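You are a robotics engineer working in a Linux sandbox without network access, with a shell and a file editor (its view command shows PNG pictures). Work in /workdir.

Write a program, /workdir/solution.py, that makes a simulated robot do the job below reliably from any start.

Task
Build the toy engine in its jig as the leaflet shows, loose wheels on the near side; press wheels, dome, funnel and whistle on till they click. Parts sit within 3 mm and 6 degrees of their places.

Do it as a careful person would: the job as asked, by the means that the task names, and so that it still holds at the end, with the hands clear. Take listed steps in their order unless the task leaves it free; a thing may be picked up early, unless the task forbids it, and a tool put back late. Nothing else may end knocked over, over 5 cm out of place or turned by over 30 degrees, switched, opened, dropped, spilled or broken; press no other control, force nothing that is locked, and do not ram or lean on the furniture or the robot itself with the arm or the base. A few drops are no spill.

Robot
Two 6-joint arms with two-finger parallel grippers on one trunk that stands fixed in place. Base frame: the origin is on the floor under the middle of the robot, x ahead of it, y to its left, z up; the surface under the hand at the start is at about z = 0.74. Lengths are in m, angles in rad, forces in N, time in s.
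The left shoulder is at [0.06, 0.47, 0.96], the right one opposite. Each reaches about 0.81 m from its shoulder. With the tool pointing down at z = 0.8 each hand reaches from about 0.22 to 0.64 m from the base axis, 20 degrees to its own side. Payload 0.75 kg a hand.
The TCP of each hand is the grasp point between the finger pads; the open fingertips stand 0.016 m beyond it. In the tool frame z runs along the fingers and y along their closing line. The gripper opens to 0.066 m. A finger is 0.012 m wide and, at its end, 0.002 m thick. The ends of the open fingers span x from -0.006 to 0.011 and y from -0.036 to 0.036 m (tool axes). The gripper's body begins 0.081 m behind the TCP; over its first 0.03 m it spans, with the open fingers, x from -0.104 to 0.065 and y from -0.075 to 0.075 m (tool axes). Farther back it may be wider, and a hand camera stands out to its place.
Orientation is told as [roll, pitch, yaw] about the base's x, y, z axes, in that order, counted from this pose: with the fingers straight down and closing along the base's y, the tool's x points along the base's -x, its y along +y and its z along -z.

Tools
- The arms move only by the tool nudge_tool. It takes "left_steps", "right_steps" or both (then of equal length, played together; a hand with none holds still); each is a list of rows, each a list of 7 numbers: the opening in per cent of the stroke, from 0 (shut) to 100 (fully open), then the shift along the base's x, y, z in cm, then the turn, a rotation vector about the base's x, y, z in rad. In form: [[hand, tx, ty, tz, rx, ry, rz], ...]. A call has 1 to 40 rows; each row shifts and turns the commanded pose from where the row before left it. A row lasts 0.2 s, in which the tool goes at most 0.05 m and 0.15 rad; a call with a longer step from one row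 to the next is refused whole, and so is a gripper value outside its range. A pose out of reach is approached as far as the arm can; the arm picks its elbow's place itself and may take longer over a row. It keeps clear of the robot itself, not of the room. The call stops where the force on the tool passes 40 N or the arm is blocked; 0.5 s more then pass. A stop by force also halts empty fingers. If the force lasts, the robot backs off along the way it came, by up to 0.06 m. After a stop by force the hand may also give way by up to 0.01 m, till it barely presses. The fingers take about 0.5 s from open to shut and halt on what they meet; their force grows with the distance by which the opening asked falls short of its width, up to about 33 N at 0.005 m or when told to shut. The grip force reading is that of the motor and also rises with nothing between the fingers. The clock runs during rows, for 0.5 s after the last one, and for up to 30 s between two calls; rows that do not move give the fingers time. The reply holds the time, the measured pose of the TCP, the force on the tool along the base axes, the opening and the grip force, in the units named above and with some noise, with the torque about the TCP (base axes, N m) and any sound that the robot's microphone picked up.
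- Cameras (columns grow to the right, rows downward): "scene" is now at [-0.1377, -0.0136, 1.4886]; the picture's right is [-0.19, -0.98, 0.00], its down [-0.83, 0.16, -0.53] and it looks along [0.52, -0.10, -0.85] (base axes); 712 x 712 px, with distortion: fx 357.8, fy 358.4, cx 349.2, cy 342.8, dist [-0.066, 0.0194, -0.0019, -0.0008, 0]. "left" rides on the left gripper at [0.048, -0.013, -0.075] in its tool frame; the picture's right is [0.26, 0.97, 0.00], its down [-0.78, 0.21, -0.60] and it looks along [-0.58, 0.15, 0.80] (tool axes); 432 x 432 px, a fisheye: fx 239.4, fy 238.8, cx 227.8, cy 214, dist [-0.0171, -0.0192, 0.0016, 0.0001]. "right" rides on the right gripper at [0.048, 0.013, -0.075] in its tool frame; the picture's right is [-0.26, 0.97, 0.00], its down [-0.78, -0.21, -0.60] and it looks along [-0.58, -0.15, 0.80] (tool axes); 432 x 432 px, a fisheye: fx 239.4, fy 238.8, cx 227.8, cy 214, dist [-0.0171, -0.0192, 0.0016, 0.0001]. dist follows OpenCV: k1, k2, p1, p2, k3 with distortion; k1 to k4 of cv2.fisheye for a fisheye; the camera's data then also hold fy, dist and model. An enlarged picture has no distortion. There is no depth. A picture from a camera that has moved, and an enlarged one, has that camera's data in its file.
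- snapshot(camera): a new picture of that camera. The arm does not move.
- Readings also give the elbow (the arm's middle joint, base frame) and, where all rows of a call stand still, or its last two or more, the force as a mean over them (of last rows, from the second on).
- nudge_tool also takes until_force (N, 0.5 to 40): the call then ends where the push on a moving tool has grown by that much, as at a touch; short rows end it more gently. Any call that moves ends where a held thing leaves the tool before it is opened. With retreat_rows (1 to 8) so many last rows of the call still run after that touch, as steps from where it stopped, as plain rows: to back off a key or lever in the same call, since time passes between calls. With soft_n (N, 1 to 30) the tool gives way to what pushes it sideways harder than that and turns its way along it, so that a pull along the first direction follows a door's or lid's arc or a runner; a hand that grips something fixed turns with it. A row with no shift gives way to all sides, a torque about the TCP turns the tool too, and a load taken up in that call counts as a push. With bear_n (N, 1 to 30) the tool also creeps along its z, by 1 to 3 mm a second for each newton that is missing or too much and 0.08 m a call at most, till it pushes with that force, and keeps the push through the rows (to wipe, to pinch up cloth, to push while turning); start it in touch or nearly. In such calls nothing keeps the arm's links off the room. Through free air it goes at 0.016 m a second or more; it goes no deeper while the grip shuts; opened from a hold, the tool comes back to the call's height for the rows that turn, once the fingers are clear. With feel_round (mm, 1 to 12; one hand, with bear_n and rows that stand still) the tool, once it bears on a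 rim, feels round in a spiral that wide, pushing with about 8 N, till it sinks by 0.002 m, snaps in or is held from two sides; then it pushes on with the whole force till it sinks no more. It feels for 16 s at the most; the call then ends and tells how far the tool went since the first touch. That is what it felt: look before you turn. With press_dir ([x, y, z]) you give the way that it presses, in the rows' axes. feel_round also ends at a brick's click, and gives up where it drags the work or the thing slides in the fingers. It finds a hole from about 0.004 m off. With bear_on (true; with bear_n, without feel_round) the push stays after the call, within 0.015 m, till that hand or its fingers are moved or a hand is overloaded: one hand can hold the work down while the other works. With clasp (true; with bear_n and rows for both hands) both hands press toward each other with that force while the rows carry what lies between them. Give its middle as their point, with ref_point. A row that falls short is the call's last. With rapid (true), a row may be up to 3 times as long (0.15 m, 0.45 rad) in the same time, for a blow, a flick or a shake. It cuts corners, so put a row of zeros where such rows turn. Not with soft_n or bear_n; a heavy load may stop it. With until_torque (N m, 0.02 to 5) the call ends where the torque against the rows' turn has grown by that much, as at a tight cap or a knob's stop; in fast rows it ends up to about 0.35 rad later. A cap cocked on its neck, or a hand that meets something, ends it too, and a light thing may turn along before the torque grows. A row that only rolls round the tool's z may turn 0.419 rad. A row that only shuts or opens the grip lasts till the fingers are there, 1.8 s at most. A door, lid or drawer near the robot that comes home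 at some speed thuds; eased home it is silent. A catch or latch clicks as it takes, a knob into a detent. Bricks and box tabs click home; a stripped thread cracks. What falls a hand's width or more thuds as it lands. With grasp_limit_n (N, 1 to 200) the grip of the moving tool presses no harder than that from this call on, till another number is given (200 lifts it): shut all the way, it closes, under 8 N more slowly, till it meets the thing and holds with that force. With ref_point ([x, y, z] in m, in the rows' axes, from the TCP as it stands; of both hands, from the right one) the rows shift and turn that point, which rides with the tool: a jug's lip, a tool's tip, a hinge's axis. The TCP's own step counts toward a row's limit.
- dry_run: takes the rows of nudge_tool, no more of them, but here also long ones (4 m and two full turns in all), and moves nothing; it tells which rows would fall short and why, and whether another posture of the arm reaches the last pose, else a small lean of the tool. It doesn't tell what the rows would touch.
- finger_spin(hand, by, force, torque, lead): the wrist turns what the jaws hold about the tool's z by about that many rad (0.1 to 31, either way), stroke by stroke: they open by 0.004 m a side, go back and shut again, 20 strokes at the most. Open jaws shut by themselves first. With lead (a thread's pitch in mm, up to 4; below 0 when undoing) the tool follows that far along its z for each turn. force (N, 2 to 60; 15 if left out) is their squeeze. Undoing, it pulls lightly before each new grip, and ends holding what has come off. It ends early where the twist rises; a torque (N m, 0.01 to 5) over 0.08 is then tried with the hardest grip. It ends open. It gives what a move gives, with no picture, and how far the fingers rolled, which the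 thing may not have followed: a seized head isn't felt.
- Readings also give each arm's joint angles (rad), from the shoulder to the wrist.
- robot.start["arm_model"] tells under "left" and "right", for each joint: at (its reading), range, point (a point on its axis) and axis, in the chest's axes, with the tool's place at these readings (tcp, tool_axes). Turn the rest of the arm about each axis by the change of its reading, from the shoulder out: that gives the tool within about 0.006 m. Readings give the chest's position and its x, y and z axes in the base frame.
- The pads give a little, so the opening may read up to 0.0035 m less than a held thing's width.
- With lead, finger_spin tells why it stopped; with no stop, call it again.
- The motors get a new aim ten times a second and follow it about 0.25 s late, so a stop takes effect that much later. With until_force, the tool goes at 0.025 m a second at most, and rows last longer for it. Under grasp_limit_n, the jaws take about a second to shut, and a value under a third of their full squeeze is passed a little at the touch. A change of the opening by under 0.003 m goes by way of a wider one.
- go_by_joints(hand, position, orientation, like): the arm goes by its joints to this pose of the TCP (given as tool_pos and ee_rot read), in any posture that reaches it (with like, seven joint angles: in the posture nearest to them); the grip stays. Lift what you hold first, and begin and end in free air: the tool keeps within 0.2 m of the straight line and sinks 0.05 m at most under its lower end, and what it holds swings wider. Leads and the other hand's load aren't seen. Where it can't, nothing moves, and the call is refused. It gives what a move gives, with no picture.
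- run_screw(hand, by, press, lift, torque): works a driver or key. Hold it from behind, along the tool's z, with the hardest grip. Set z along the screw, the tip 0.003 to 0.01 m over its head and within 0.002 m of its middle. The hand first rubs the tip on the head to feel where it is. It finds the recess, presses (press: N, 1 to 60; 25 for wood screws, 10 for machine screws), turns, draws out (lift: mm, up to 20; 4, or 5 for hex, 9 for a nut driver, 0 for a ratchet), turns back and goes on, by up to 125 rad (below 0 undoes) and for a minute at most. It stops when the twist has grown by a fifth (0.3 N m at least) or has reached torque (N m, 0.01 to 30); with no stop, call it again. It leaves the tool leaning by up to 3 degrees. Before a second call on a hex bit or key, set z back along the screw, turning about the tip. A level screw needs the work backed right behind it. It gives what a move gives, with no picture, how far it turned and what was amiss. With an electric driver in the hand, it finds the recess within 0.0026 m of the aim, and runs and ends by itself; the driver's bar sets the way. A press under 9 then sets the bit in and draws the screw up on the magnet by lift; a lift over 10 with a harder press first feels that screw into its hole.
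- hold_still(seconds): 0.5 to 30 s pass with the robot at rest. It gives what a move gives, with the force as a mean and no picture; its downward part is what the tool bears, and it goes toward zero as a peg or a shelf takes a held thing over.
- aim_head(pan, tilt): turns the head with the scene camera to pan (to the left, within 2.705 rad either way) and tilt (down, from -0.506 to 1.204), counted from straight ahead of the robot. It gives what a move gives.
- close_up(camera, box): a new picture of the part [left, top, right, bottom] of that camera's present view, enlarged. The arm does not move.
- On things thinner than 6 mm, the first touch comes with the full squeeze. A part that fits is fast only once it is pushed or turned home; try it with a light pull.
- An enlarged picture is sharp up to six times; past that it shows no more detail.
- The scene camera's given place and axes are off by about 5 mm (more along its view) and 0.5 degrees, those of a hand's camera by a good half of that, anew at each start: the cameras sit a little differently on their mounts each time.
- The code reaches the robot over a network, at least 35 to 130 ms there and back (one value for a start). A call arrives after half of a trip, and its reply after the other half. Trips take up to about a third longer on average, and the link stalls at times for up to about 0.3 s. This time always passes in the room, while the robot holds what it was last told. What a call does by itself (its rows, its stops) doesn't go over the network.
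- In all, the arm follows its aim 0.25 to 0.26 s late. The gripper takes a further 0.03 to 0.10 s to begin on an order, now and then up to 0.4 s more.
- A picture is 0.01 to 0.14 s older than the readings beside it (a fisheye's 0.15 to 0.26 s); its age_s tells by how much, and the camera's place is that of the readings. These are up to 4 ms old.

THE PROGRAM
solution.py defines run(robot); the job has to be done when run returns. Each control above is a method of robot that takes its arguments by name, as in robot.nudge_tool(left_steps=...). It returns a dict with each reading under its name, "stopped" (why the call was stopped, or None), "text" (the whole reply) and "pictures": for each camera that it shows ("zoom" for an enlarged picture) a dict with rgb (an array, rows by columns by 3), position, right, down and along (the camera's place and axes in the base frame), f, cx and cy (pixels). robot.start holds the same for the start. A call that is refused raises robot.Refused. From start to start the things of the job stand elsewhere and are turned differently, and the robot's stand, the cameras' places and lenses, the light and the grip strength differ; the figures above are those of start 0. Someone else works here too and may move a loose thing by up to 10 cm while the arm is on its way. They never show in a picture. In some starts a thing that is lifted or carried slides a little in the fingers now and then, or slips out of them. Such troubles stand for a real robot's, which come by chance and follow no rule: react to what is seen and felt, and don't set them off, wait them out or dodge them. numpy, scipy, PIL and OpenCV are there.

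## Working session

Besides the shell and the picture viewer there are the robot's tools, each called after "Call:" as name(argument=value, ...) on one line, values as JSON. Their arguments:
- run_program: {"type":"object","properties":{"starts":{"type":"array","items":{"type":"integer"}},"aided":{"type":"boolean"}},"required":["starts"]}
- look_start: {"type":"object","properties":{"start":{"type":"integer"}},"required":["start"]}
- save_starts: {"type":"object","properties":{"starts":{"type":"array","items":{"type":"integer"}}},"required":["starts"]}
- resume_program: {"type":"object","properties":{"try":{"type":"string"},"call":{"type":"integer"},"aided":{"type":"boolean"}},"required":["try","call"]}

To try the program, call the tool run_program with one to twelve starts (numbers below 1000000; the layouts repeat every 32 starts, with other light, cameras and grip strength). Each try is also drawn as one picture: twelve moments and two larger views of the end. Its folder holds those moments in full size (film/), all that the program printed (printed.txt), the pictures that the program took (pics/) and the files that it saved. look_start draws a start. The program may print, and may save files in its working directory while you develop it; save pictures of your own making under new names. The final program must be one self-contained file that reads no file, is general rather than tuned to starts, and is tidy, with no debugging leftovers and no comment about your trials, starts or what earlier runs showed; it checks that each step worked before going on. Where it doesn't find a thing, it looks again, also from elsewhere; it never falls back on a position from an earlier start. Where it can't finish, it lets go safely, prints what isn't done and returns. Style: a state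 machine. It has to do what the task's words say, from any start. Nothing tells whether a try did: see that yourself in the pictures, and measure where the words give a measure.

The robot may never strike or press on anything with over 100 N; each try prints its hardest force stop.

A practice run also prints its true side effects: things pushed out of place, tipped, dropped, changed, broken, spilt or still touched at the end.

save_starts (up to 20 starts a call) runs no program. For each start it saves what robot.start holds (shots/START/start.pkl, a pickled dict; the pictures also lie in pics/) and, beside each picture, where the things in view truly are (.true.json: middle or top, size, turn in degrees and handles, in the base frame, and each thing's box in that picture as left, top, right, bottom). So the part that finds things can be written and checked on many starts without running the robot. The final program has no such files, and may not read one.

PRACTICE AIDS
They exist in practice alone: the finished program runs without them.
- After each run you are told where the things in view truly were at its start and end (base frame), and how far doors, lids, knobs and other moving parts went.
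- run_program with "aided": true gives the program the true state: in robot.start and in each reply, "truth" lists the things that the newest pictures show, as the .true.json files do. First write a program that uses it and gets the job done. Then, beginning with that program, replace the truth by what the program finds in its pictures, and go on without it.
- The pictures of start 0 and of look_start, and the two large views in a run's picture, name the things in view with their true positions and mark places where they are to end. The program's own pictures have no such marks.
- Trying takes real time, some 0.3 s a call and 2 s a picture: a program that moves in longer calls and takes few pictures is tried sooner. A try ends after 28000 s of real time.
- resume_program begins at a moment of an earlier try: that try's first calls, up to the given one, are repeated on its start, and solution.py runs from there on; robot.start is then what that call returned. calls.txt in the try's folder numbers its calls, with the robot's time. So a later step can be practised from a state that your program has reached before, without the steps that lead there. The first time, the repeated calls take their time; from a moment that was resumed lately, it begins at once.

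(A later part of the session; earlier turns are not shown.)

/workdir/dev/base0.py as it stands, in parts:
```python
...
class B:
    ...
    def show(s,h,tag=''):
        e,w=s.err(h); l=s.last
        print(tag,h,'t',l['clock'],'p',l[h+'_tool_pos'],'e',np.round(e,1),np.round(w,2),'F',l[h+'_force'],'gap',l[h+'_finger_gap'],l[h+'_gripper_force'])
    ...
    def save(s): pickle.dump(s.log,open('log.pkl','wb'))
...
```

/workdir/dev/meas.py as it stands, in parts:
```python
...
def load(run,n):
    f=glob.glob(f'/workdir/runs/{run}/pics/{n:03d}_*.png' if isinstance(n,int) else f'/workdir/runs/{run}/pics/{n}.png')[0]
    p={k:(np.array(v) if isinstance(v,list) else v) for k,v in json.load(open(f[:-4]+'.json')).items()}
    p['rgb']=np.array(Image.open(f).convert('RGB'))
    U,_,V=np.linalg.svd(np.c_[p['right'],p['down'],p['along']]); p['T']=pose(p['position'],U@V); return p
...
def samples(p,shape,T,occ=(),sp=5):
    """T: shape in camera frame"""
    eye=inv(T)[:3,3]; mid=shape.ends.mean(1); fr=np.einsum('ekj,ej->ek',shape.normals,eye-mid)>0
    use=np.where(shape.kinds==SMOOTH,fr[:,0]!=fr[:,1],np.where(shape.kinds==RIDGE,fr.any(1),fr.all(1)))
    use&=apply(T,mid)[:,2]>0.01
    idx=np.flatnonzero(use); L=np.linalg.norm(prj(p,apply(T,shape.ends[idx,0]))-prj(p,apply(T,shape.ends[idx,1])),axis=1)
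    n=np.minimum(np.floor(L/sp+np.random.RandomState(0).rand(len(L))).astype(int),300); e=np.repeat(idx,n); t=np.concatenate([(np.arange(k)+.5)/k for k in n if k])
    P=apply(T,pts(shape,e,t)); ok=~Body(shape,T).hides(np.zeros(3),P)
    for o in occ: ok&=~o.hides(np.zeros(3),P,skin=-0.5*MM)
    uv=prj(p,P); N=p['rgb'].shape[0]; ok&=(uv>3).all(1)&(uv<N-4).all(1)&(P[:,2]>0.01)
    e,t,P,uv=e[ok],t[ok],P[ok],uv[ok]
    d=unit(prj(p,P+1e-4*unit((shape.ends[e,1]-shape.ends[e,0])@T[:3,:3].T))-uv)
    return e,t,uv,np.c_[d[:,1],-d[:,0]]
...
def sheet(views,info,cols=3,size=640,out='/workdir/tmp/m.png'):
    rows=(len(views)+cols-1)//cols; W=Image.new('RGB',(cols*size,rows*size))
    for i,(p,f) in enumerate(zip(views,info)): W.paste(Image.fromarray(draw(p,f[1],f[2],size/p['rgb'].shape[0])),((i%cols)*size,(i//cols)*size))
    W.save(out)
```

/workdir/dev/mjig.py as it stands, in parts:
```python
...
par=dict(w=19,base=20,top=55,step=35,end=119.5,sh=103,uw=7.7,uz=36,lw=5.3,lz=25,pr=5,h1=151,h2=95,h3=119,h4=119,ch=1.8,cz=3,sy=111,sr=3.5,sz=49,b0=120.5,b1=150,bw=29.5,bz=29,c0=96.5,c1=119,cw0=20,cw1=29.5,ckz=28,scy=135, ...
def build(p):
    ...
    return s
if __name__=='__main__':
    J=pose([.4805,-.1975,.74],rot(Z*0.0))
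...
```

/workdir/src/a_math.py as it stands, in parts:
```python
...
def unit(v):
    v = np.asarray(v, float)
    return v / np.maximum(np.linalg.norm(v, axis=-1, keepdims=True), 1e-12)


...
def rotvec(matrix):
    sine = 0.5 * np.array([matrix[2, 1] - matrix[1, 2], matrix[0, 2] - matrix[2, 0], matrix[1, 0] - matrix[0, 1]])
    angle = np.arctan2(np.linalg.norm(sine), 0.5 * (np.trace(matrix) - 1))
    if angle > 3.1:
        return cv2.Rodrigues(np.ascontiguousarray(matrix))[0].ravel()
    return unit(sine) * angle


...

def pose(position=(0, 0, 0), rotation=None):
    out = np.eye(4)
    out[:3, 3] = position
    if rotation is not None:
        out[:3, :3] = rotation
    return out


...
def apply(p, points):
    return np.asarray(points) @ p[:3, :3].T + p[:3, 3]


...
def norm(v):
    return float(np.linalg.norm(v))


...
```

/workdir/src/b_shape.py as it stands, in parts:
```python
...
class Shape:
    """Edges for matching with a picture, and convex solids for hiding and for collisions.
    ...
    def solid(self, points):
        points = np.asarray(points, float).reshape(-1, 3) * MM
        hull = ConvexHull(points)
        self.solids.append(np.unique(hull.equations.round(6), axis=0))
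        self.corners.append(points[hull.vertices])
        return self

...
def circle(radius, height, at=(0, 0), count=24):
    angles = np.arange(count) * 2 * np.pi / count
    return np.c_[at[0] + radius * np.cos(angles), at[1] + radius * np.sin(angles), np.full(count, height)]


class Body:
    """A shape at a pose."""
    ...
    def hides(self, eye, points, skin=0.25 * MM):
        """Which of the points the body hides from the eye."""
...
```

View /workdir/tmp/m.png

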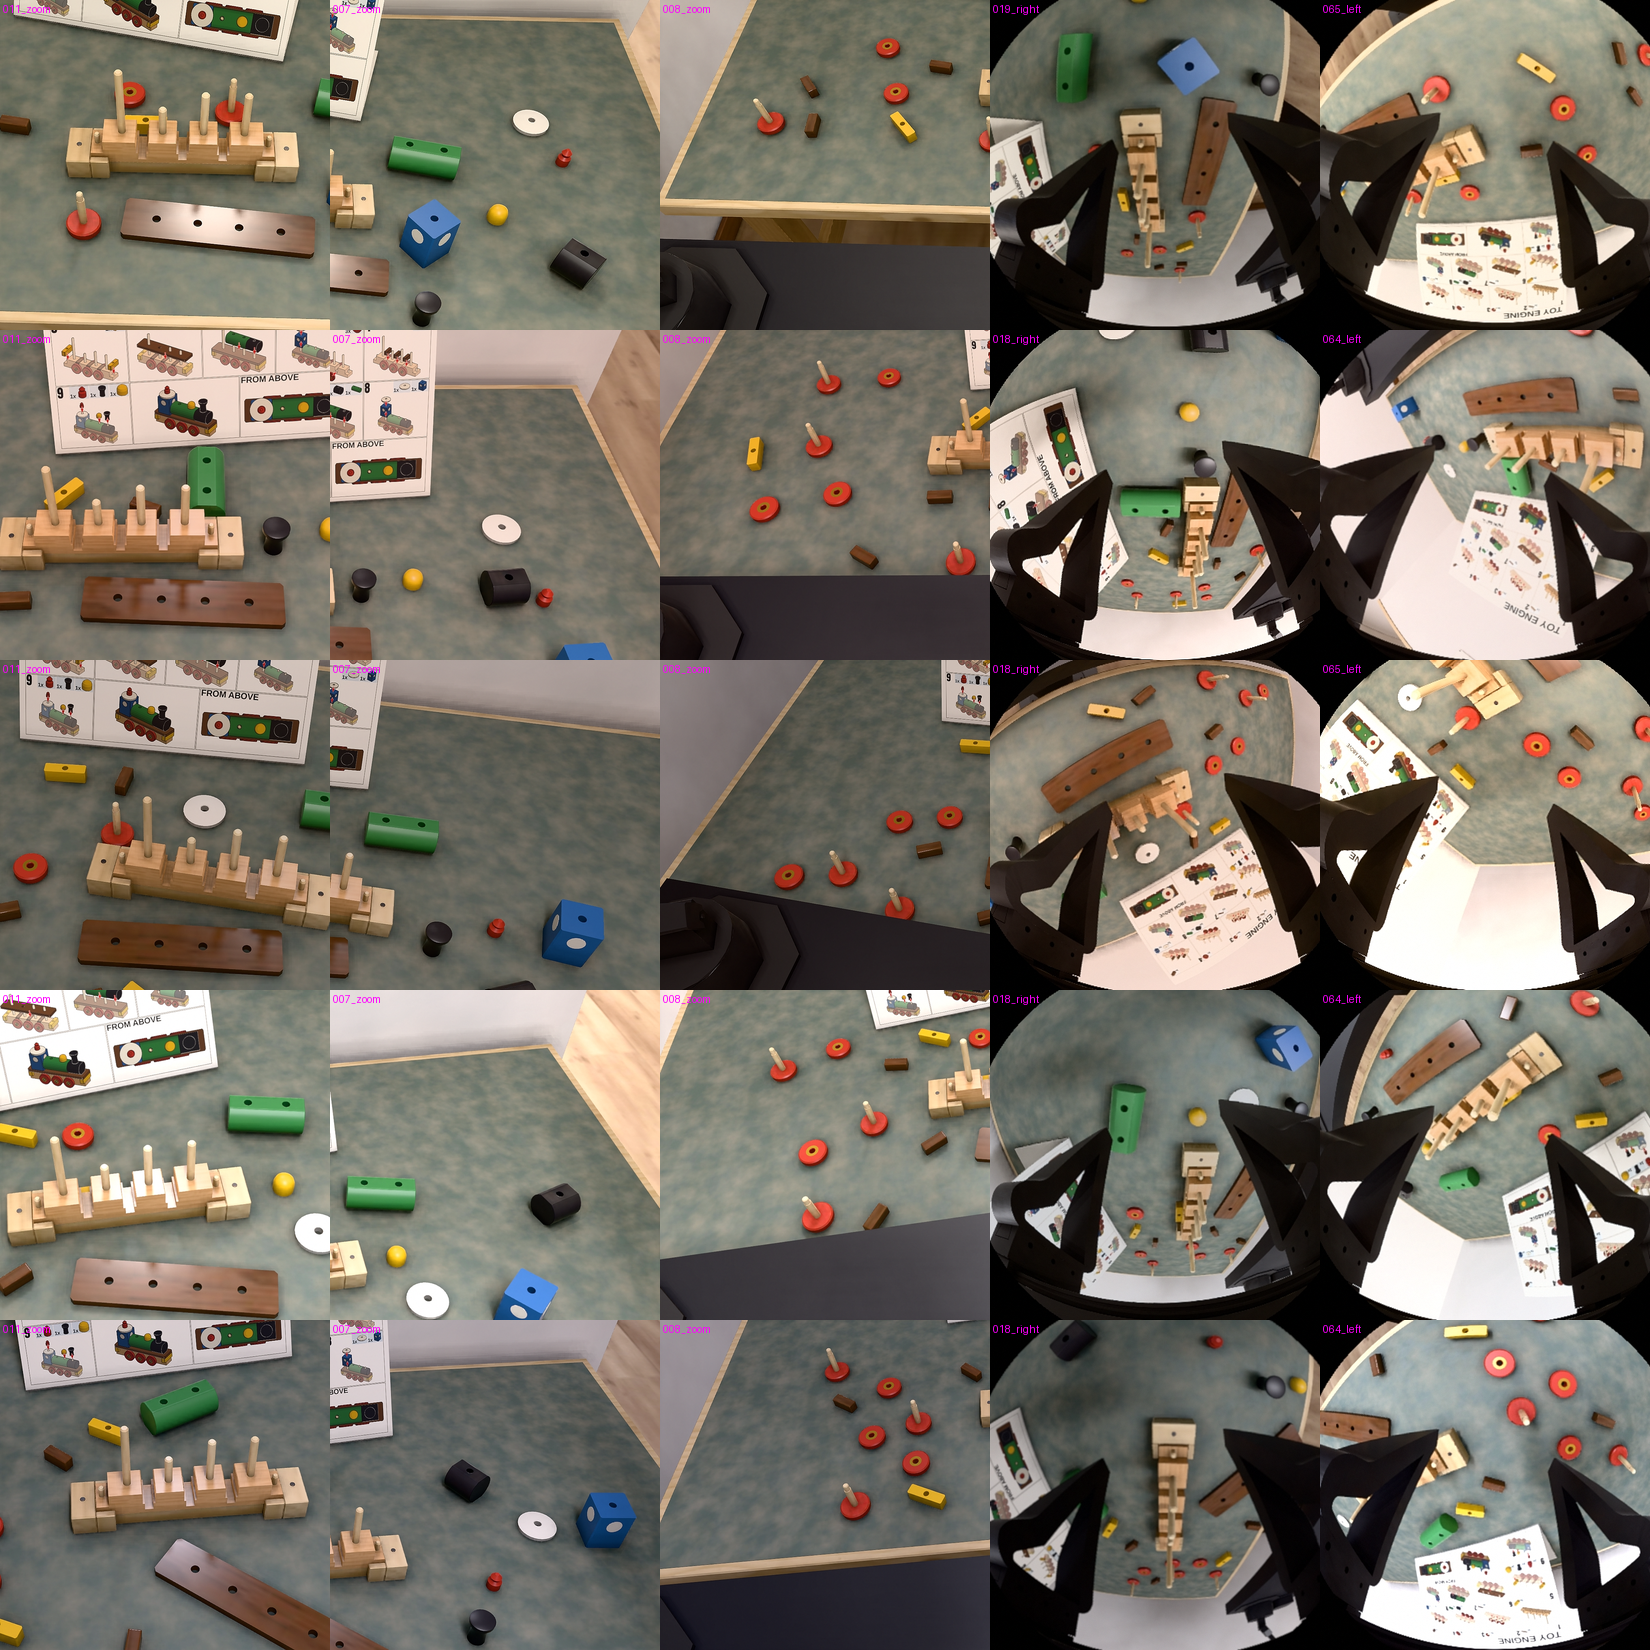

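```bash
cd /workdir && cat > src/d_vision.py <<'EOF'
# ----------------------------------------------------------------------------- pictures

# Typical colours of each material, lit and in shade, in a picture whose mat has the colour MAT.
MAT = np.array([100.0, 110.0, 106.0])
PALETTE = {
    "mat": [(100, 110, 106), (88, 106, 108), (114, 116, 108), (62, 70, 68), (135, 145, 142), (44, 49, 46)],
    "wood": [(228, 175, 125), (212, 190, 148), (185, 160, 120), (150, 105, 65), (110, 90, 58), (235, 208, 185)],
    "walnut": [(108, 64, 44), (66, 36, 18), (130, 90, 75)],
    "red": [(205, 60, 50), (140, 25, 15), (225, 95, 85)],
    "yellow": [(230, 185, 75), (170, 120, 5), (225, 175, 40)],
    "green": [(48, 128, 65), (12, 75, 30), (80, 160, 95)],
    "blue": [(25, 75, 145), (5, 45, 90), (75, 125, 200)],
    "white": [(225, 224, 228), (175, 175, 178)],
    "black": [(40, 37, 46), (14, 13, 16), (75, 73, 90)],
}
COLOURS = list(PALETTE)


def tone(rgb):
    """Colour coordinates in which shade counts for little."""
    total = rgb.sum(-1) + 45
    return np.stack([(rgb[..., 0] - rgb[..., 1]) / total, (rgb[..., 1] - rgb[..., 2]) / total,
                     0.075 * np.log(total)], -1).astype(np.float32)


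def colour_table():
    """The chance of each material for every colour on a grid of 64 levels a channel."""
    levels = np.arange(64) ** 2 / 11.0
    tones = tone(np.stack(np.meshgrid(levels, levels, levels, indexing="ij"), -1)).reshape(-1, 3)
    gaps = np.stack([np.min([np.linalg.norm(tones - typical, axis=1) for typical in tone(np.array(PALETTE[name], float))], 0)
                     for name in COLOURS])
    weights = np.exp((gaps.min(0) - gaps) / 0.008)
    return (weights / weights.sum(0)).astype(np.float32)


COLOUR_TABLE = colour_table()


class View:
    """A picture with its lens and the pose at which its camera is believed to be."""

    def __init__(self, picture):
        left, _, right = np.linalg.svd(np.c_[picture["right"], picture["down"], picture["along"]])
        self.pose = pose(picture["position"], left @ right)
        self.image = cv2.GaussianBlur(np.asarray(picture["rgb"], np.float32), (0, 0), 0.7)
        self.size = np.array(self.image.shape[1::-1])
        self.focal = np.array([picture["f"], picture.get("fy", picture["f"])])
        self.centre = np.array([picture["cx"], picture["cy"]])
        self.fisheye = picture.get("model") == "fisheye"
        self.dist = np.asarray(picture.get("dist", np.zeros(5)), float)
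        self.mat, self.codes, self.chances = MAT, None, {}

    @property
    def eye(self):
        return self.pose[:3, 3]

    def project(self, points):
        x, y, z = np.moveaxis((np.asarray(points) - self.eye) @ self.pose[:3, :3], -1, 0)
        k = self.dist
        if self.fisheye:
            across = np.maximum(np.hypot(x, y), 1e-9)
            angle = np.arctan2(across, z)
            scale = angle * np.polyval([k[3], k[2], k[1], k[0], 1], np.minimum(angle, 1.5) ** 2) / across
            return np.stack([x * scale, y * scale], -1) * self.focal + self.centre
        a, b = x / np.maximum(z, 1e-3), y / np.maximum(z, 1e-3)
        r2 = a * a + b * b
        scale = 1 + k[0] * r2 + k[1] * r2 * r2
        return np.stack([a * scale + 2 * k[2] * a * b + k[3] * (r2 + 2 * a * a),
                         b * scale + k[2] * (r2 + 2 * b * b) + 2 * k[3] * a * b], -1) * self.focal + self.centre

    def shows(self, pixels, margin=4):
        inside = ((pixels > margin) & (pixels < self.size - 1 - margin)).all(-1)
        if self.fisheye:
            inside &= np.linalg.norm(pixels - self.centre, axis=-1) < 0.93 * self.focal[0]
        return inside

    def balance(self, points, guess=None):
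        """Takes the colour of the mat from points that mostly lie on it."""
        pixels = self.project(points)
        colours = sample(self.image, pixels[self.shows(pixels)])
        colours = colours[colours.sum(1) > 90]
        if guess is not None and len(colours):
            colours = colours[np.linalg.norm((tone(colours) - tone(guess)) * (1, 1, 0.6), axis=1) < 0.05]
        self.mat = np.median(colours, 0) if len(colours) > 30 else MAT if guess is None else guess
        self.codes, self.chances = None, {}

    def chance(self, colour, blur=0.0):
        """For each pixel, the chance that it shows this material."""
        if self.codes is None:
            levels = np.sqrt(self.image * (11 * MAT / self.mat).astype(np.float32)).round().clip(0, 63).astype(np.int32)
            self.codes = (levels[..., 0] * 64 + levels[..., 1]) * 64 + levels[..., 2]
        if (colour, blur) not in self.chances:
            self.chances[colour, blur] = (cv2.GaussianBlur(self.chance(colour), (0, 0), blur) if blur
                                          else COLOUR_TABLE[COLOURS.index(colour)][self.codes])
        return self.chances[colour, blur]


def sample(image, pixels):
    """Reads an image between its pixels."""
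    count = int(np.prod(pixels.shape[:-1]))
    flat = np.zeros((-(-max(count, 1) // 1024) * 1024, 2), np.float32)
    flat[:count] = pixels.reshape(-1, 2)
    values = cv2.remap(image, flat.reshape(-1, 1024, 2), None, cv2.INTER_LINEAR, borderMode=cv2.BORDER_REPLICATE)
    return values.reshape((-1,) + image.shape[2:])[:count].reshape(pixels.shape[:-1] + image.shape[2:])


class Outline:
    """The points on the edges of some bodies that a view should show."""

    def __init__(self, view, bodies, hiders, moved, spacing=4.0):
        self.view = view
        eye = apply(inv(moved), view.eye)
        points, tangents, outward, rim, colours = (np.concatenate(column) for column in
                                                   zip(*(self.trace(body, eye, moved, spacing) for body in bodies)))
        keep = view.shows(view.project(apply(moved, points)))
        for body in bodies:
            keep[keep] = ~body.hides(eye, points[keep])
        for body in hiders:
            keep[keep] = ~body.hides(view.eye, apply(moved, points[keep]), skin=-0.8 * MM)
        points, tangents, outward, rim, colours = (column[keep] for column in (points, tangents, outward, rim, colours))
        beside = points + outward * (2.5 / view.focal[0]) * np.linalg.norm(points - eye, axis=1, keepdims=True)
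        beyond = eye + unit(beside - eye) * 1.5
        for body, start, ends in [(b, eye, beyond) for b in bodies] + [(b, view.eye, apply(moved, beyond)) for b in hiders]:
            alike = rim & (colours == COLOURS.index(body.colour))
            if alike.any():
                rim[alike] = ~body.hides(start, ends[alike], skin=0)
        self.points, self.tangents, self.outward, self.rim, self.colours = points, tangents, outward, rim, colours

    def trace(self, body, eye, moved, spacing):
        """Points, directions and outward sides of the body's edges; rims are where it ends in the picture."""
        shape, turn = body.shape, body.pose[:3, :3]
        sight = apply(inv(body.pose), eye) - shape.ends.mean(1)
        facing = np.einsum("ekj,ej->ek", shape.normals, sight) > 0
        rim = (facing[:, 0] != facing[:, 1]) & (shape.kinds != VALLEY)
        edges = np.flatnonzero(rim | (facing.all(1) & (shape.kinds != SMOOTH)))
        ends = apply(body.pose, shape.ends[edges])
        lengths = np.linalg.norm(np.diff(self.view.project(apply(moved, ends)), axis=1)[:, 0], axis=1)
        total = np.r_[0, np.cumsum(np.minimum(lengths, 600))]
        marks = np.arange(spacing / 2, total[-1], spacing)
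        which = np.searchsorted(total, marks) - 1
        share = ((marks - total[which]) / np.diff(total)[which])[:, None]
        points = ends[which, 0] * (1 - share) + ends[which, 1] * share
        tangents = unit(ends[which, 1] - ends[which, 0])
        outward = unit(np.cross(tangents, eye - points))
        outward *= np.where((outward * (shape.normals[edges[which]].sum(1) @ turn.T)).sum(1) < 0, -1, 1)[:, None]
        return points, tangents, outward, rim[edges[which]], np.full(len(points), COLOURS.index(body.colour))

    def linearise(self, moved, pivot, spread):
        """Pixels, outward normals, and how the pixels move with each column of the spread."""
        points, turn = apply(moved, self.points), moved[:3, :3]
        pixels = self.view.project(points)
        slopes = np.stack([self.view.project(points + 1e-5 * axis) - pixels for axis in (X, Y, Z)], -1) / 1e-5
        along = unit(np.einsum("nij,nj->ni", slopes, self.tangents @ turn.T))
        normals = np.c_[along[:, 1], -along[:, 0]]
        normals *= np.sign(np.einsum("ni,nij,nj->n", normals, slopes, self.outward @ turn.T))[:, None]
        speeds = spread[:3].T[None] + np.cross(spread[3:].T[None], (points - apply(moved, pivot))[:, None])
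        return pixels, normals, np.einsum("nij,nkj->nik", slopes, speeds)

    def own_colour(self, pixels, blur=0.0, among=slice(None)):
        """The chance, at some pixels for each point, of that point's own material."""
        colours, out = self.colours[among], np.zeros(pixels.shape[:-1], np.float32)
        for colour in np.unique(colours):
            out[colours == colour] = sample(self.view.chance(COLOURS[colour], blur), pixels[colours == colour])
        return out

    def edges(self, pixels, normals, reach):
        """Where edges of the picture cross each normal, and how well each suits the point."""
        steps = np.arange(-reach - 3, reach + 3.1, 0.5)
        line = pixels[:, None] + normals[:, None] * steps[:, None]
        along = np.c_[-normals[:, 1], normals[:, 0]][:, None] * 1.5
        values = sum(sample(self.view.image, line + k * along) for k in (-1, 0, 1)) * (MAT / self.view.mat / 3)
        slope = np.linalg.norm(values[:, 6:-4] - values[:, 4:-6], axis=2)
        before, here, after = slope[:, :-2], slope[:, 1:-1], slope[:, 2:]
        peak = (here > before) & (here >= after) & (here > 2.5)
        offsets = steps[6:-6] + np.where(peak, 0.25 * (before - after) / np.minimum(before - 2 * here + after, -1e-6), 0)
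        own = self.own_colour(line)
        inside, outside = np.maximum(own[:, :-12], own[:, 3:-9]), np.minimum(own[:, 12:], own[:, 9:-3])
        suits = np.where(self.rim[:, None], 0.1 + 0.9 * (0.25 + 0.75 * inside) * (1 - outside),
                         0.1 + 0.4 * np.maximum(inside, outside))
        return offsets, np.where(peak, here / (here + 8), 0) * suits


class Match:
    """The rigid motion that lays the outlines of some bodies onto what the views show.

    The columns of spread are the likely motions about the pivot, one standard deviation each."""

    def __init__(self, views, bodies, hiders, pivot, spread):
        self.views, self.bodies, self.hiders = views, bodies, hiders
        self.pivot, self.spread = np.asarray(pivot, float), spread
        self.amounts = np.zeros(spread.shape[1])
        self.information = np.eye(spread.shape[1])
        self.score, self.count = 0.0, 0
        outlines = self.outlines()
        if sum(outline.rim.sum() for outline in outlines) >= 8:
            if self.search(outlines):
                outlines = self.outlines()
            self.refine(outlines, 7, (3.0, 2.5, 2.0, 1.5))
            self.refine(self.outlines(), 4, (1.5, 1.2, 1.0, 0.8, 0.8))

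    @property
    def motion(self):
        return motion(self.spread @ self.amounts, self.pivot)

    @property
    def covariance(self):
        return self.spread @ np.linalg.inv(self.information) @ self.spread.T

    def outlines(self):
        return [Outline(view, self.bodies, self.hiders, self.motion) for view in self.views]

    def search(self, outlines):
        """Tries many motions against the blurred colours, narrowing in on the best."""
        random, size = np.random.default_rng(0), len(self.amounts)
        doubt, searched = np.eye(size), False
        for _ in range(9):
            parts = []
            for outline in outlines:
                rims = np.flatnonzero(outline.rim)
                rims = rims[::len(rims) // 160 + 1]
                parts.append([outline, rims] + [column[rims] for column in outline.linearise(self.motion, self.pivot, self.spread)])
            width = np.median(np.concatenate([np.linalg.norm(part[4] @ doubt, axis=(1, 2)) for part in parts]))
            if width < 2.0:
                break
            blur = float(2 ** np.clip(np.floor(np.log2(width / 3)), 0, 3))
            tries = random.standard_normal((900, size)) @ doubt.T * 1.2
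            merit = -0.004 * ((self.amounts + tries) ** 2).sum(1)
            for outline, rims, pixels, normals, speeds in parts:
                at, step = pixels[:, None] + np.einsum("nik,tk->nti", speeds, tries), normals[:, None] * (1.5 + blur)
                contrast = outline.own_colour(at - step, blur, rims) - outline.own_colour(at + step, blur, rims)
                merit += contrast.sum(0) / sum(len(part[1]) for part in parts)
            best = tries[np.argsort(-merit)[:25]]
            centre = best[:8].mean(0)
            doubt = np.linalg.cholesky((best - centre).T @ (best - centre) / len(best) + 0.04 * doubt @ doubt.T)
            self.amounts, searched = self.amounts + centre, True
        return searched

    def refine(self, outlines, reach, widths):
        """Draws the outline to the nearest suitable edges, with a narrowing tolerance in pixels."""
        rows = []
        for outline in outlines:
            pixels, normals, speeds = outline.linearise(self.motion, self.pivot, self.spread)
            rows.append((np.einsum("ni,nik->nk", normals, speeds), *outline.edges(pixels, normals, reach), outline.rim))
        slopes, offsets, strengths, rim = (np.concatenate(column) for column in zip(*rows))
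        if not rim.any():
            return
        start = self.amounts
        for width in widths:
            misses = offsets - (slopes @ (self.amounts - start))[:, None]
            pulls = strengths * np.exp(-0.5 * (misses / width) ** 2)
            total = pulls.sum(1)
            weights = total / (total + 0.12) * np.where(rim, 1, 0.6)
            trust = weights / (0.5 * width) ** 2 / max(1, weights.sum() / 60)
            self.information = slopes.T @ (slopes * trust[:, None]) + np.eye(len(start))
            pull = slopes.T @ (trust * (pulls * misses).sum(1) / (total + 1e-9)) - self.amounts
            self.amounts = self.amounts + np.linalg.solve(self.information, pull)
        found = (strengths * np.exp(-0.5 * (misses / 1.2) ** 2)).max(1)
        self.score, self.count = float(np.minimum(found[rim] / 0.35, 1).mean()), int(rim.sum())


def spread_of(shift, turn):
    """Likely motions from standard deviations along and about the axes; zero rules a motion out."""
    sizes = np.r_[np.broadcast_to(shift, 3), np.broadcast_to(turn, 3)]
    return np.diag(sizes)[:, sizes > 0]


EOF
cat > dev/fitjig.py <<'EOF'
import os; os.environ['OMP_NUM_THREADS']='1'; os.environ['OPENBLAS_NUM_THREADS']='1'
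src=open('/workdir/dev/mjig.py').read().split("if __name__")[0]; exec(src)
exec(open('/workdir/src/d_vision.py').read())
import time
par['w']=20; par['bbw']=20; par['cw0']=20.5; par['cw1']=30; par['bw']=30
JIG=build(par)
def finger(k,gap=66):
    r=lambda z,x0,x1,t:np.array([(x0,gap/2,z),(x1,gap/2,z),(x1,gap/2+t,z),(x0,gap/2+t,z)])*[1,k,1]
    return Shape().solid([r(16,-4,6,3),r(-55,-24,28,26)])
FING=[finger(1),finger(-1)]
MOUNT={'left':pose([.048,-.013,-.075],np.c_[[.26,.97,0],[-.78,.21,-.6],[-.58,.15,.8]]),'right':pose([.048,.013,-.075],np.c_[[-.26,.97,0],[-.78,-.21,-.6],[-.58,-.15,.8]])}
for h in MOUNT: U,_,V=np.linalg.svd(MOUNT[h][:3,:3]); MOUNT[h][:3,:3]=U@V
def matpts(c): 
    g=np.stack(np.meshgrid(np.arange(-.2,.2,.01),np.arange(-.5,.5,.01),[0]),-1).reshape(-1,3); return g+[c[0],c[1],.74]
def odraw(v,rgb,m,size=432):
    o=Outline(v,m.bodies,m.hiders,m.motion); uv=v.project(apply(m.motion,o.points)); s=size/rgb.shape[0]
    im=cv2.resize(rgb,None,fx=s,fy=s,interpolation=cv2.INTER_CUBIC)
    for (u,w),r in zip(uv,o.rim): cv2.circle(im,(int(((u+.5)*s-.5)*16),int(((w+.5)*s-.5)*16)),12,(0,255,0) if r else (0,128,255),-1,cv2.LINE_AA,4)
    cv2.putText(im,f'{m.score:.2f} {m.count}',(5,20),0,.6,(255,0,255),2); return im
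def tile(ims,cols,out='/workdir/tmp/m.png'):
    while len(ims)%cols: ims=ims+[ims[0]*0]
    Image.fromarray(np.vstack([np.hstack(ims[i:i+cols]) for i in range(0,len(ims),cols)])).save(out)
if __name__=='__main__':
  out={}; ims=[]
  for st in (0,1,2,5,8,10):
    run=f'006_start{st}'; names=[f.split('/')[-1][:-4] for f in sorted(glob.glob(f'/workdir/runs/{run}/pics/*.png'))][3:]
    p=load(run,names[0]); v=View(p); yc=np.arctan2(p['along'][1],p['along'][0])*.7; v.balance(matpts([.48,yc]))
    J=pose([.48,yc,.74]); m=Match([v],[Body(JIG,J,'wood')],[],J[:3,3],spread_of([.05,.05,0],[0,0,.03])); J=m.motion@J
    p=load(run,names[7]); v=View(p); v.balance(matpts([.48,yc])); m=Match([v],[Body(JIG,J,'wood')],[],J[:3,3],spread_of([.004,.004,.001],[.005,.005,.02])); J=m.motion@J
    print(st,J[:3,3]*1e3,rotvec(J[:3,:3])/DEG,m.score); out[st]=dict(J=J,views=[],scene=names[7]); t0=time.time()
    for i,n in enumerate(names[8:]):
        p=load(run,n); v=View(p); v.balance(matpts(J[:3,3])); h=n.split('_')[1]; tool=v.pose@inv(MOUNT[h])
        m=Match([v],[Body(JIG,J,'wood')],[Body(f,tool,'black') for f in FING],tool[:3,3],spread_of(.006,.04))
        out[st]['views'].append((n,inv(m.motion)@v.pose,m.score,m.count,m.covariance))
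        if st in (1,5) and i%4==0: ims.append(odraw(v,p['rgb'],m))
    print(np.array([x[2] for x in out[st]['views']]),time.time()-t0)
  tile(ims,4); pickle.dump(out,open('/workdir/tmp/jigfits.pkl','wb'))
EOF
python3 dev/fitjig.py
```

```text
0 [ 480.71 -197.16  739.24] [ 0.08  0.63 -0.33] 0.9650492459239303
[0.98 0.9  0.95 0.96 0.96 0.96 0.97 0.96 0.88 0.95 0.95 0.93 0.97 0.92 0.98 0.96 0.9  0.96 0.95 0.93 0.96 0.98 0.98 0.88 0.96 0.96 0.   0.96 0.88 0.96 0.95 0.95] 5.196880340576172
1 [534.87  -1.05 738.79] [ 0.11  0.55 -0.01] 0.9600552656248081
[0.93 0.95 0.96 0.94 0.95 0.93 0.91 0.95 0.93 0.98 0.96 0.97 0.97 0.92 0.96 0.97 0.96 0.95 0.97 0.91 0.92 0.91 0.92 0.93 0.91 0.86 0.87 0.91 0.92 0.79 0.98 0.92] 4.889882802963257
2 [432.67  52.08 739.87] [-0.    0.4  -0.14] 0.9575715995551111
[0.95 0.95 0.88 0.95 0.89 0.94 0.95 0.96 0.9  0.9  0.94 0.9  0.95 0.7  0.69 0.8  0.89 0.89 0.51 0.86 0.91 0.96 0.9  0.82 0.71 0.89 0.84 0.89 0.9  0.78 0.86 0.9 ] 4.552435398101807
5 [423.73  62.59 742.49] [0.41 0.92 0.11] 0.9625940772997243
[0.98 0.91 0.96 0.83 0.94 0.98 0.93 0.97 0.94 0.79 0.64 0.97 0.83 0.94 0.98 0.96 0.92 0.74 0.89 0.91 0.89 0.   0.92 0.   0.9  0.96 0.86 0.95 0.73 0.91 0.95 0.78] 5.365588665008545
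8 [437.52 -54.15 737.71] [-0.2   0.38 -0.35] 0.8701848333829317
[0.92 0.94 0.95 0.93 0.98 0.95 0.93 0.94 0.95 0.89 0.97 0.92 0.93 0.87 0.97 0.94 0.85 0.93 0.99 0.94 0.98 0.88 0.91 0.9  0.93 0.99 0.84 0.84 0.94 0.93 0.91 0.92] 7.197149753570557
10 [481.24 -93.18 741.84] [0.28 0.67 0.23] 0.9686044528303575
[0.98 0.95 0.94 0.98 0.96 0.93 0.96 0.98 0.92 0.94 0.93 0.94 0.92 0.95 0.9  0.97 0.98 0.95 0.89 0.91 0.97 0.94 0.92 0.97 0.95 0.84 0.94 0.6  0.96 0.82 0.96 0.96] 5.27303409576416
```

View /workdir/tmp/m.png

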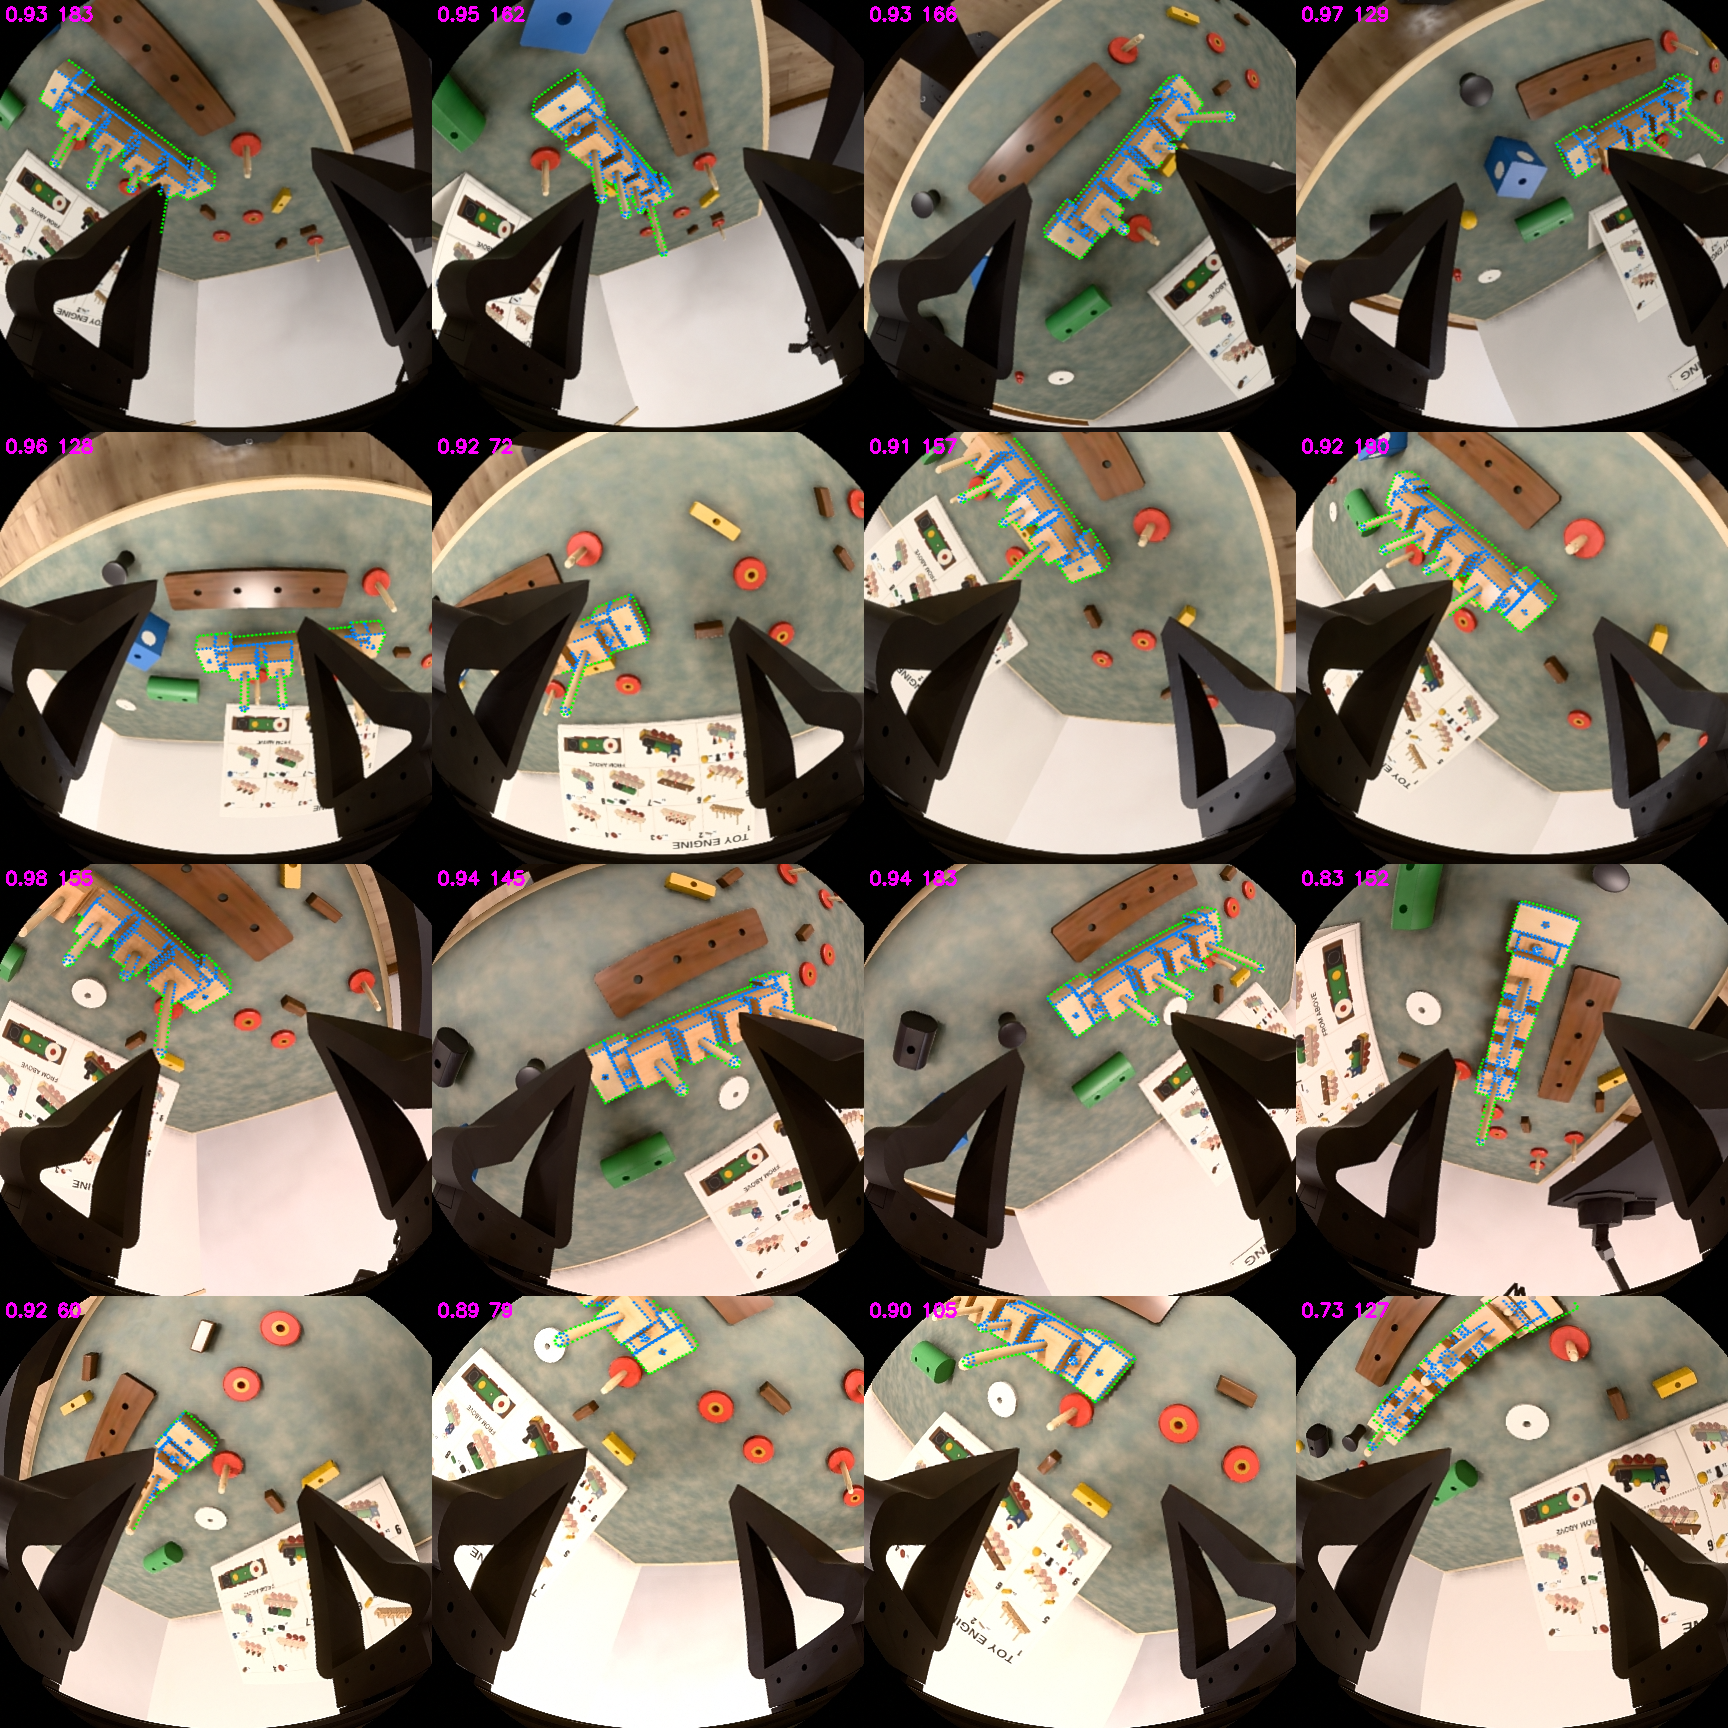

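```bash
cd /workdir && cat > tmp/t.py <<'EOF'
exec(open('/workdir/dev/fitjig.py').read().split("if __name__")[0])
out=pickle.load(open('/workdir/tmp/jigfits.pkl','rb'))
V=[];Ts=[];occ=[]
for st,o in out.items():
    run=f'006_start{st}'; p=load(run,o['scene']); V.append(p); Ts.append(inv(p['T'])@o['J']); occ.append([])
    for n,T,s,c,_ in sorted(o['views'],key=lambda x:-x[3]*(x[2]>.93))[:4]:
        V.append(load(run,n)); Ts.append(inv(T)@o['J']); occ.append([Body(f,inv(MOUNT[n.split('_')[1]])) for f in FING])
for n in (13,14,15):
    p=load('005_start0',n); V.append(p); Ts.append(inv(p['T'])@out[0]['J']); occ.append([])
for n in (3,9,14,20,25):
    p=load('004_start0',n); v=View(p); J=out[0]['J']; v.balance(matpts(J[:3,3])); tool=v.pose@inv(MOUNT['right'])
    m=Match([v],[Body(JIG,J,'wood')],[Body(f,tool,'black') for f in FING],tool[:3,3],spread_of(.006,.04))
    if m.score>.85:
      for k in (1,2): V.append(load('004_start0',n+k)); Ts.append(inv(v.pose)@m.motion@J); occ.append([Body(f,inv(MOUNT['right'])) for f in FING])
free=[k for k in par if k not in('bev','top')]
par2,Ts,info=fit(build,par,free,V,Ts,sig=(3.1,3,2,2,1.5,1.5,1,1,1,.8,.8),occ=occ)
sheet(V[-13:-7],info[-13:-7],3,500)
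EOF
time python3 tmp/t.py
```

```text
Traceback (most recent call last):
  File "/workdir/tmp/t.py", line 1, in <module>
    exec(open('/workdir/dev/fitjig.py').read().split("if __name__")[0])
    ~~~~^^^^^^^^^^^^^^^^^^^^^^^^^^^^^^^^^^^^^^^^^^^^^^^^^^^^^^^^^^^^^^^
  File "<string>", line 2
    src=open('/workdir/dev/mjig.py').read().split("
                                                  ^
SyntaxError: unterminated string literal (detected at line 2)

real	0m0.116s
user	0m0.099s
sys	0m0.016s
```

View /workdir/tmp/m.png

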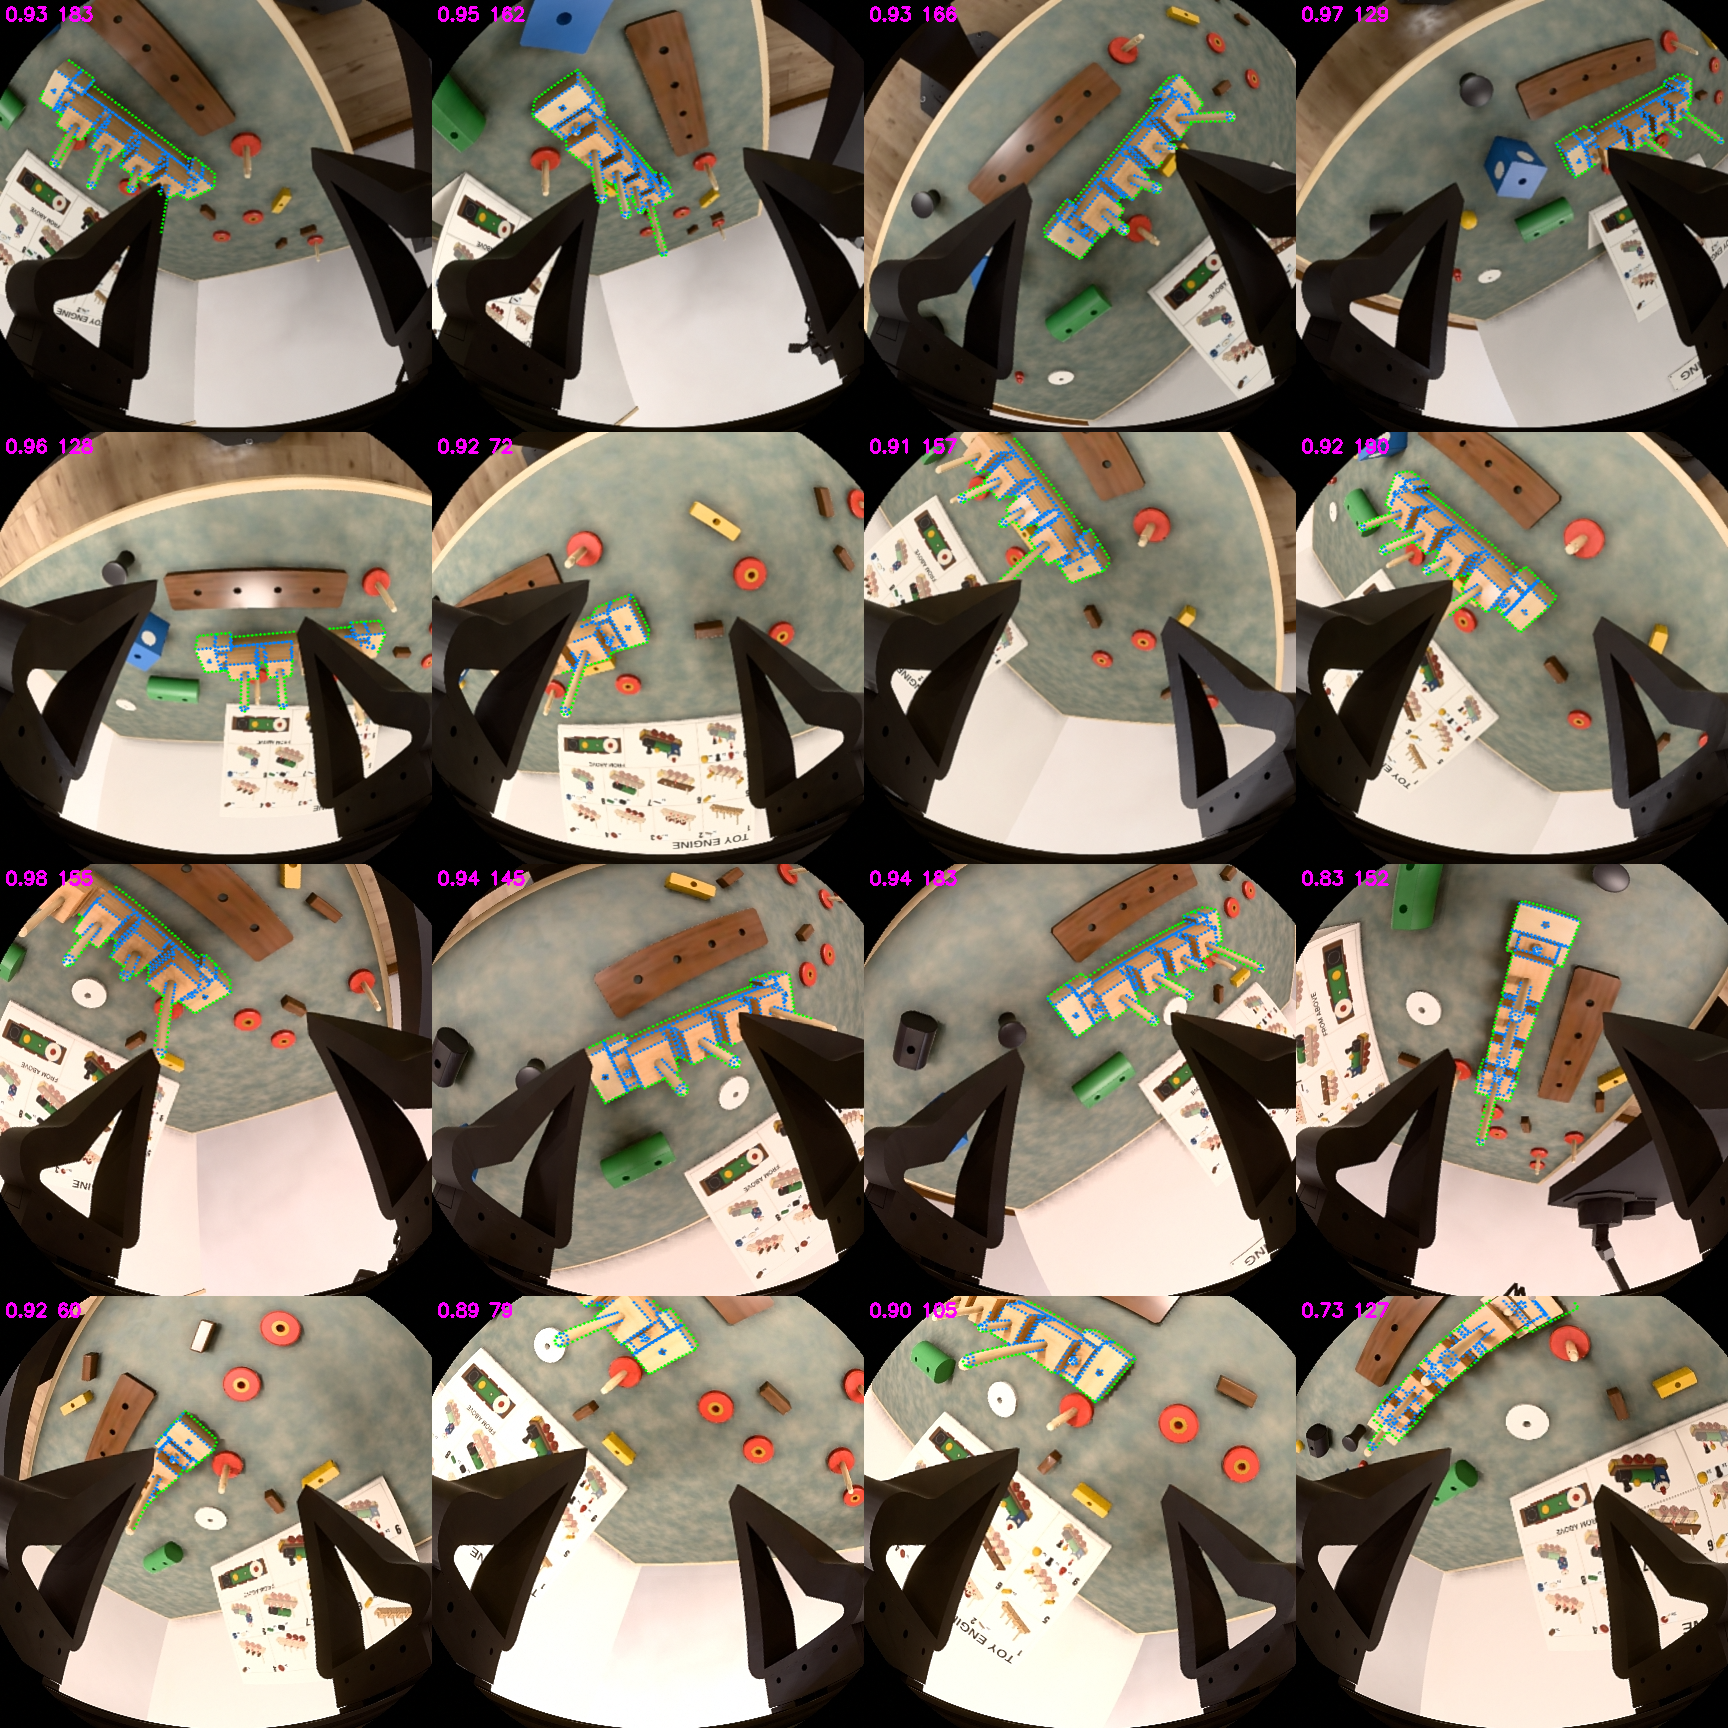

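```bash
cd /workdir && sed -i '1s/.*/exec(open("\/workdir\/dev\/fitjig.py").read().rsplit("if __name__",1)[0])/' tmp/t.py && time python3 tmp/t.py
```

```text
{'w': (20.11, 0.01), 'base': (19.43, 0.02), 'step': (35.31, 0.05), 'end': (119.11, 0.03), 'sh': (102.0, 0.03), 'uw': (8.01, 0.01), 'uz': (36.47, 0.04), 'lw': (5.42, 0.01), 'lz': (25.46, 0.04), 'pr': (5.0, 0.01), 'h1': (151.5, 0.07), 'h2': (94.98, 0.05), 'h3': (119.91, 0.05), 'h4': (119.79, 0.08), 'ch': (1.48, 0.01), 'cz': (2.21, 0.04), 'sy': (110.37, 0.03), 'sr': (3.82, 0.02), 'sz': (50.09, 0.05), 'b0': (119.99, 0.03), 'b1': (149.86, 0.03), 'bw': (30.28, 0.02), 'bz': (28.39, 0.04), 'c0': (95.04, 0.03), 'c1': (118.79, 0.03), 'cw0': (21.07, 0.04), 'cw1': (30.29, 0.03), 'ckz': (28.29, 0.04), 'scy': (135.06, 0.08), 'scr': (3.0, 0.05), 'bbw': (19.97, 0.02)}
real	1m14.328s
user	1m12.803s
sys	0m1.428s
```

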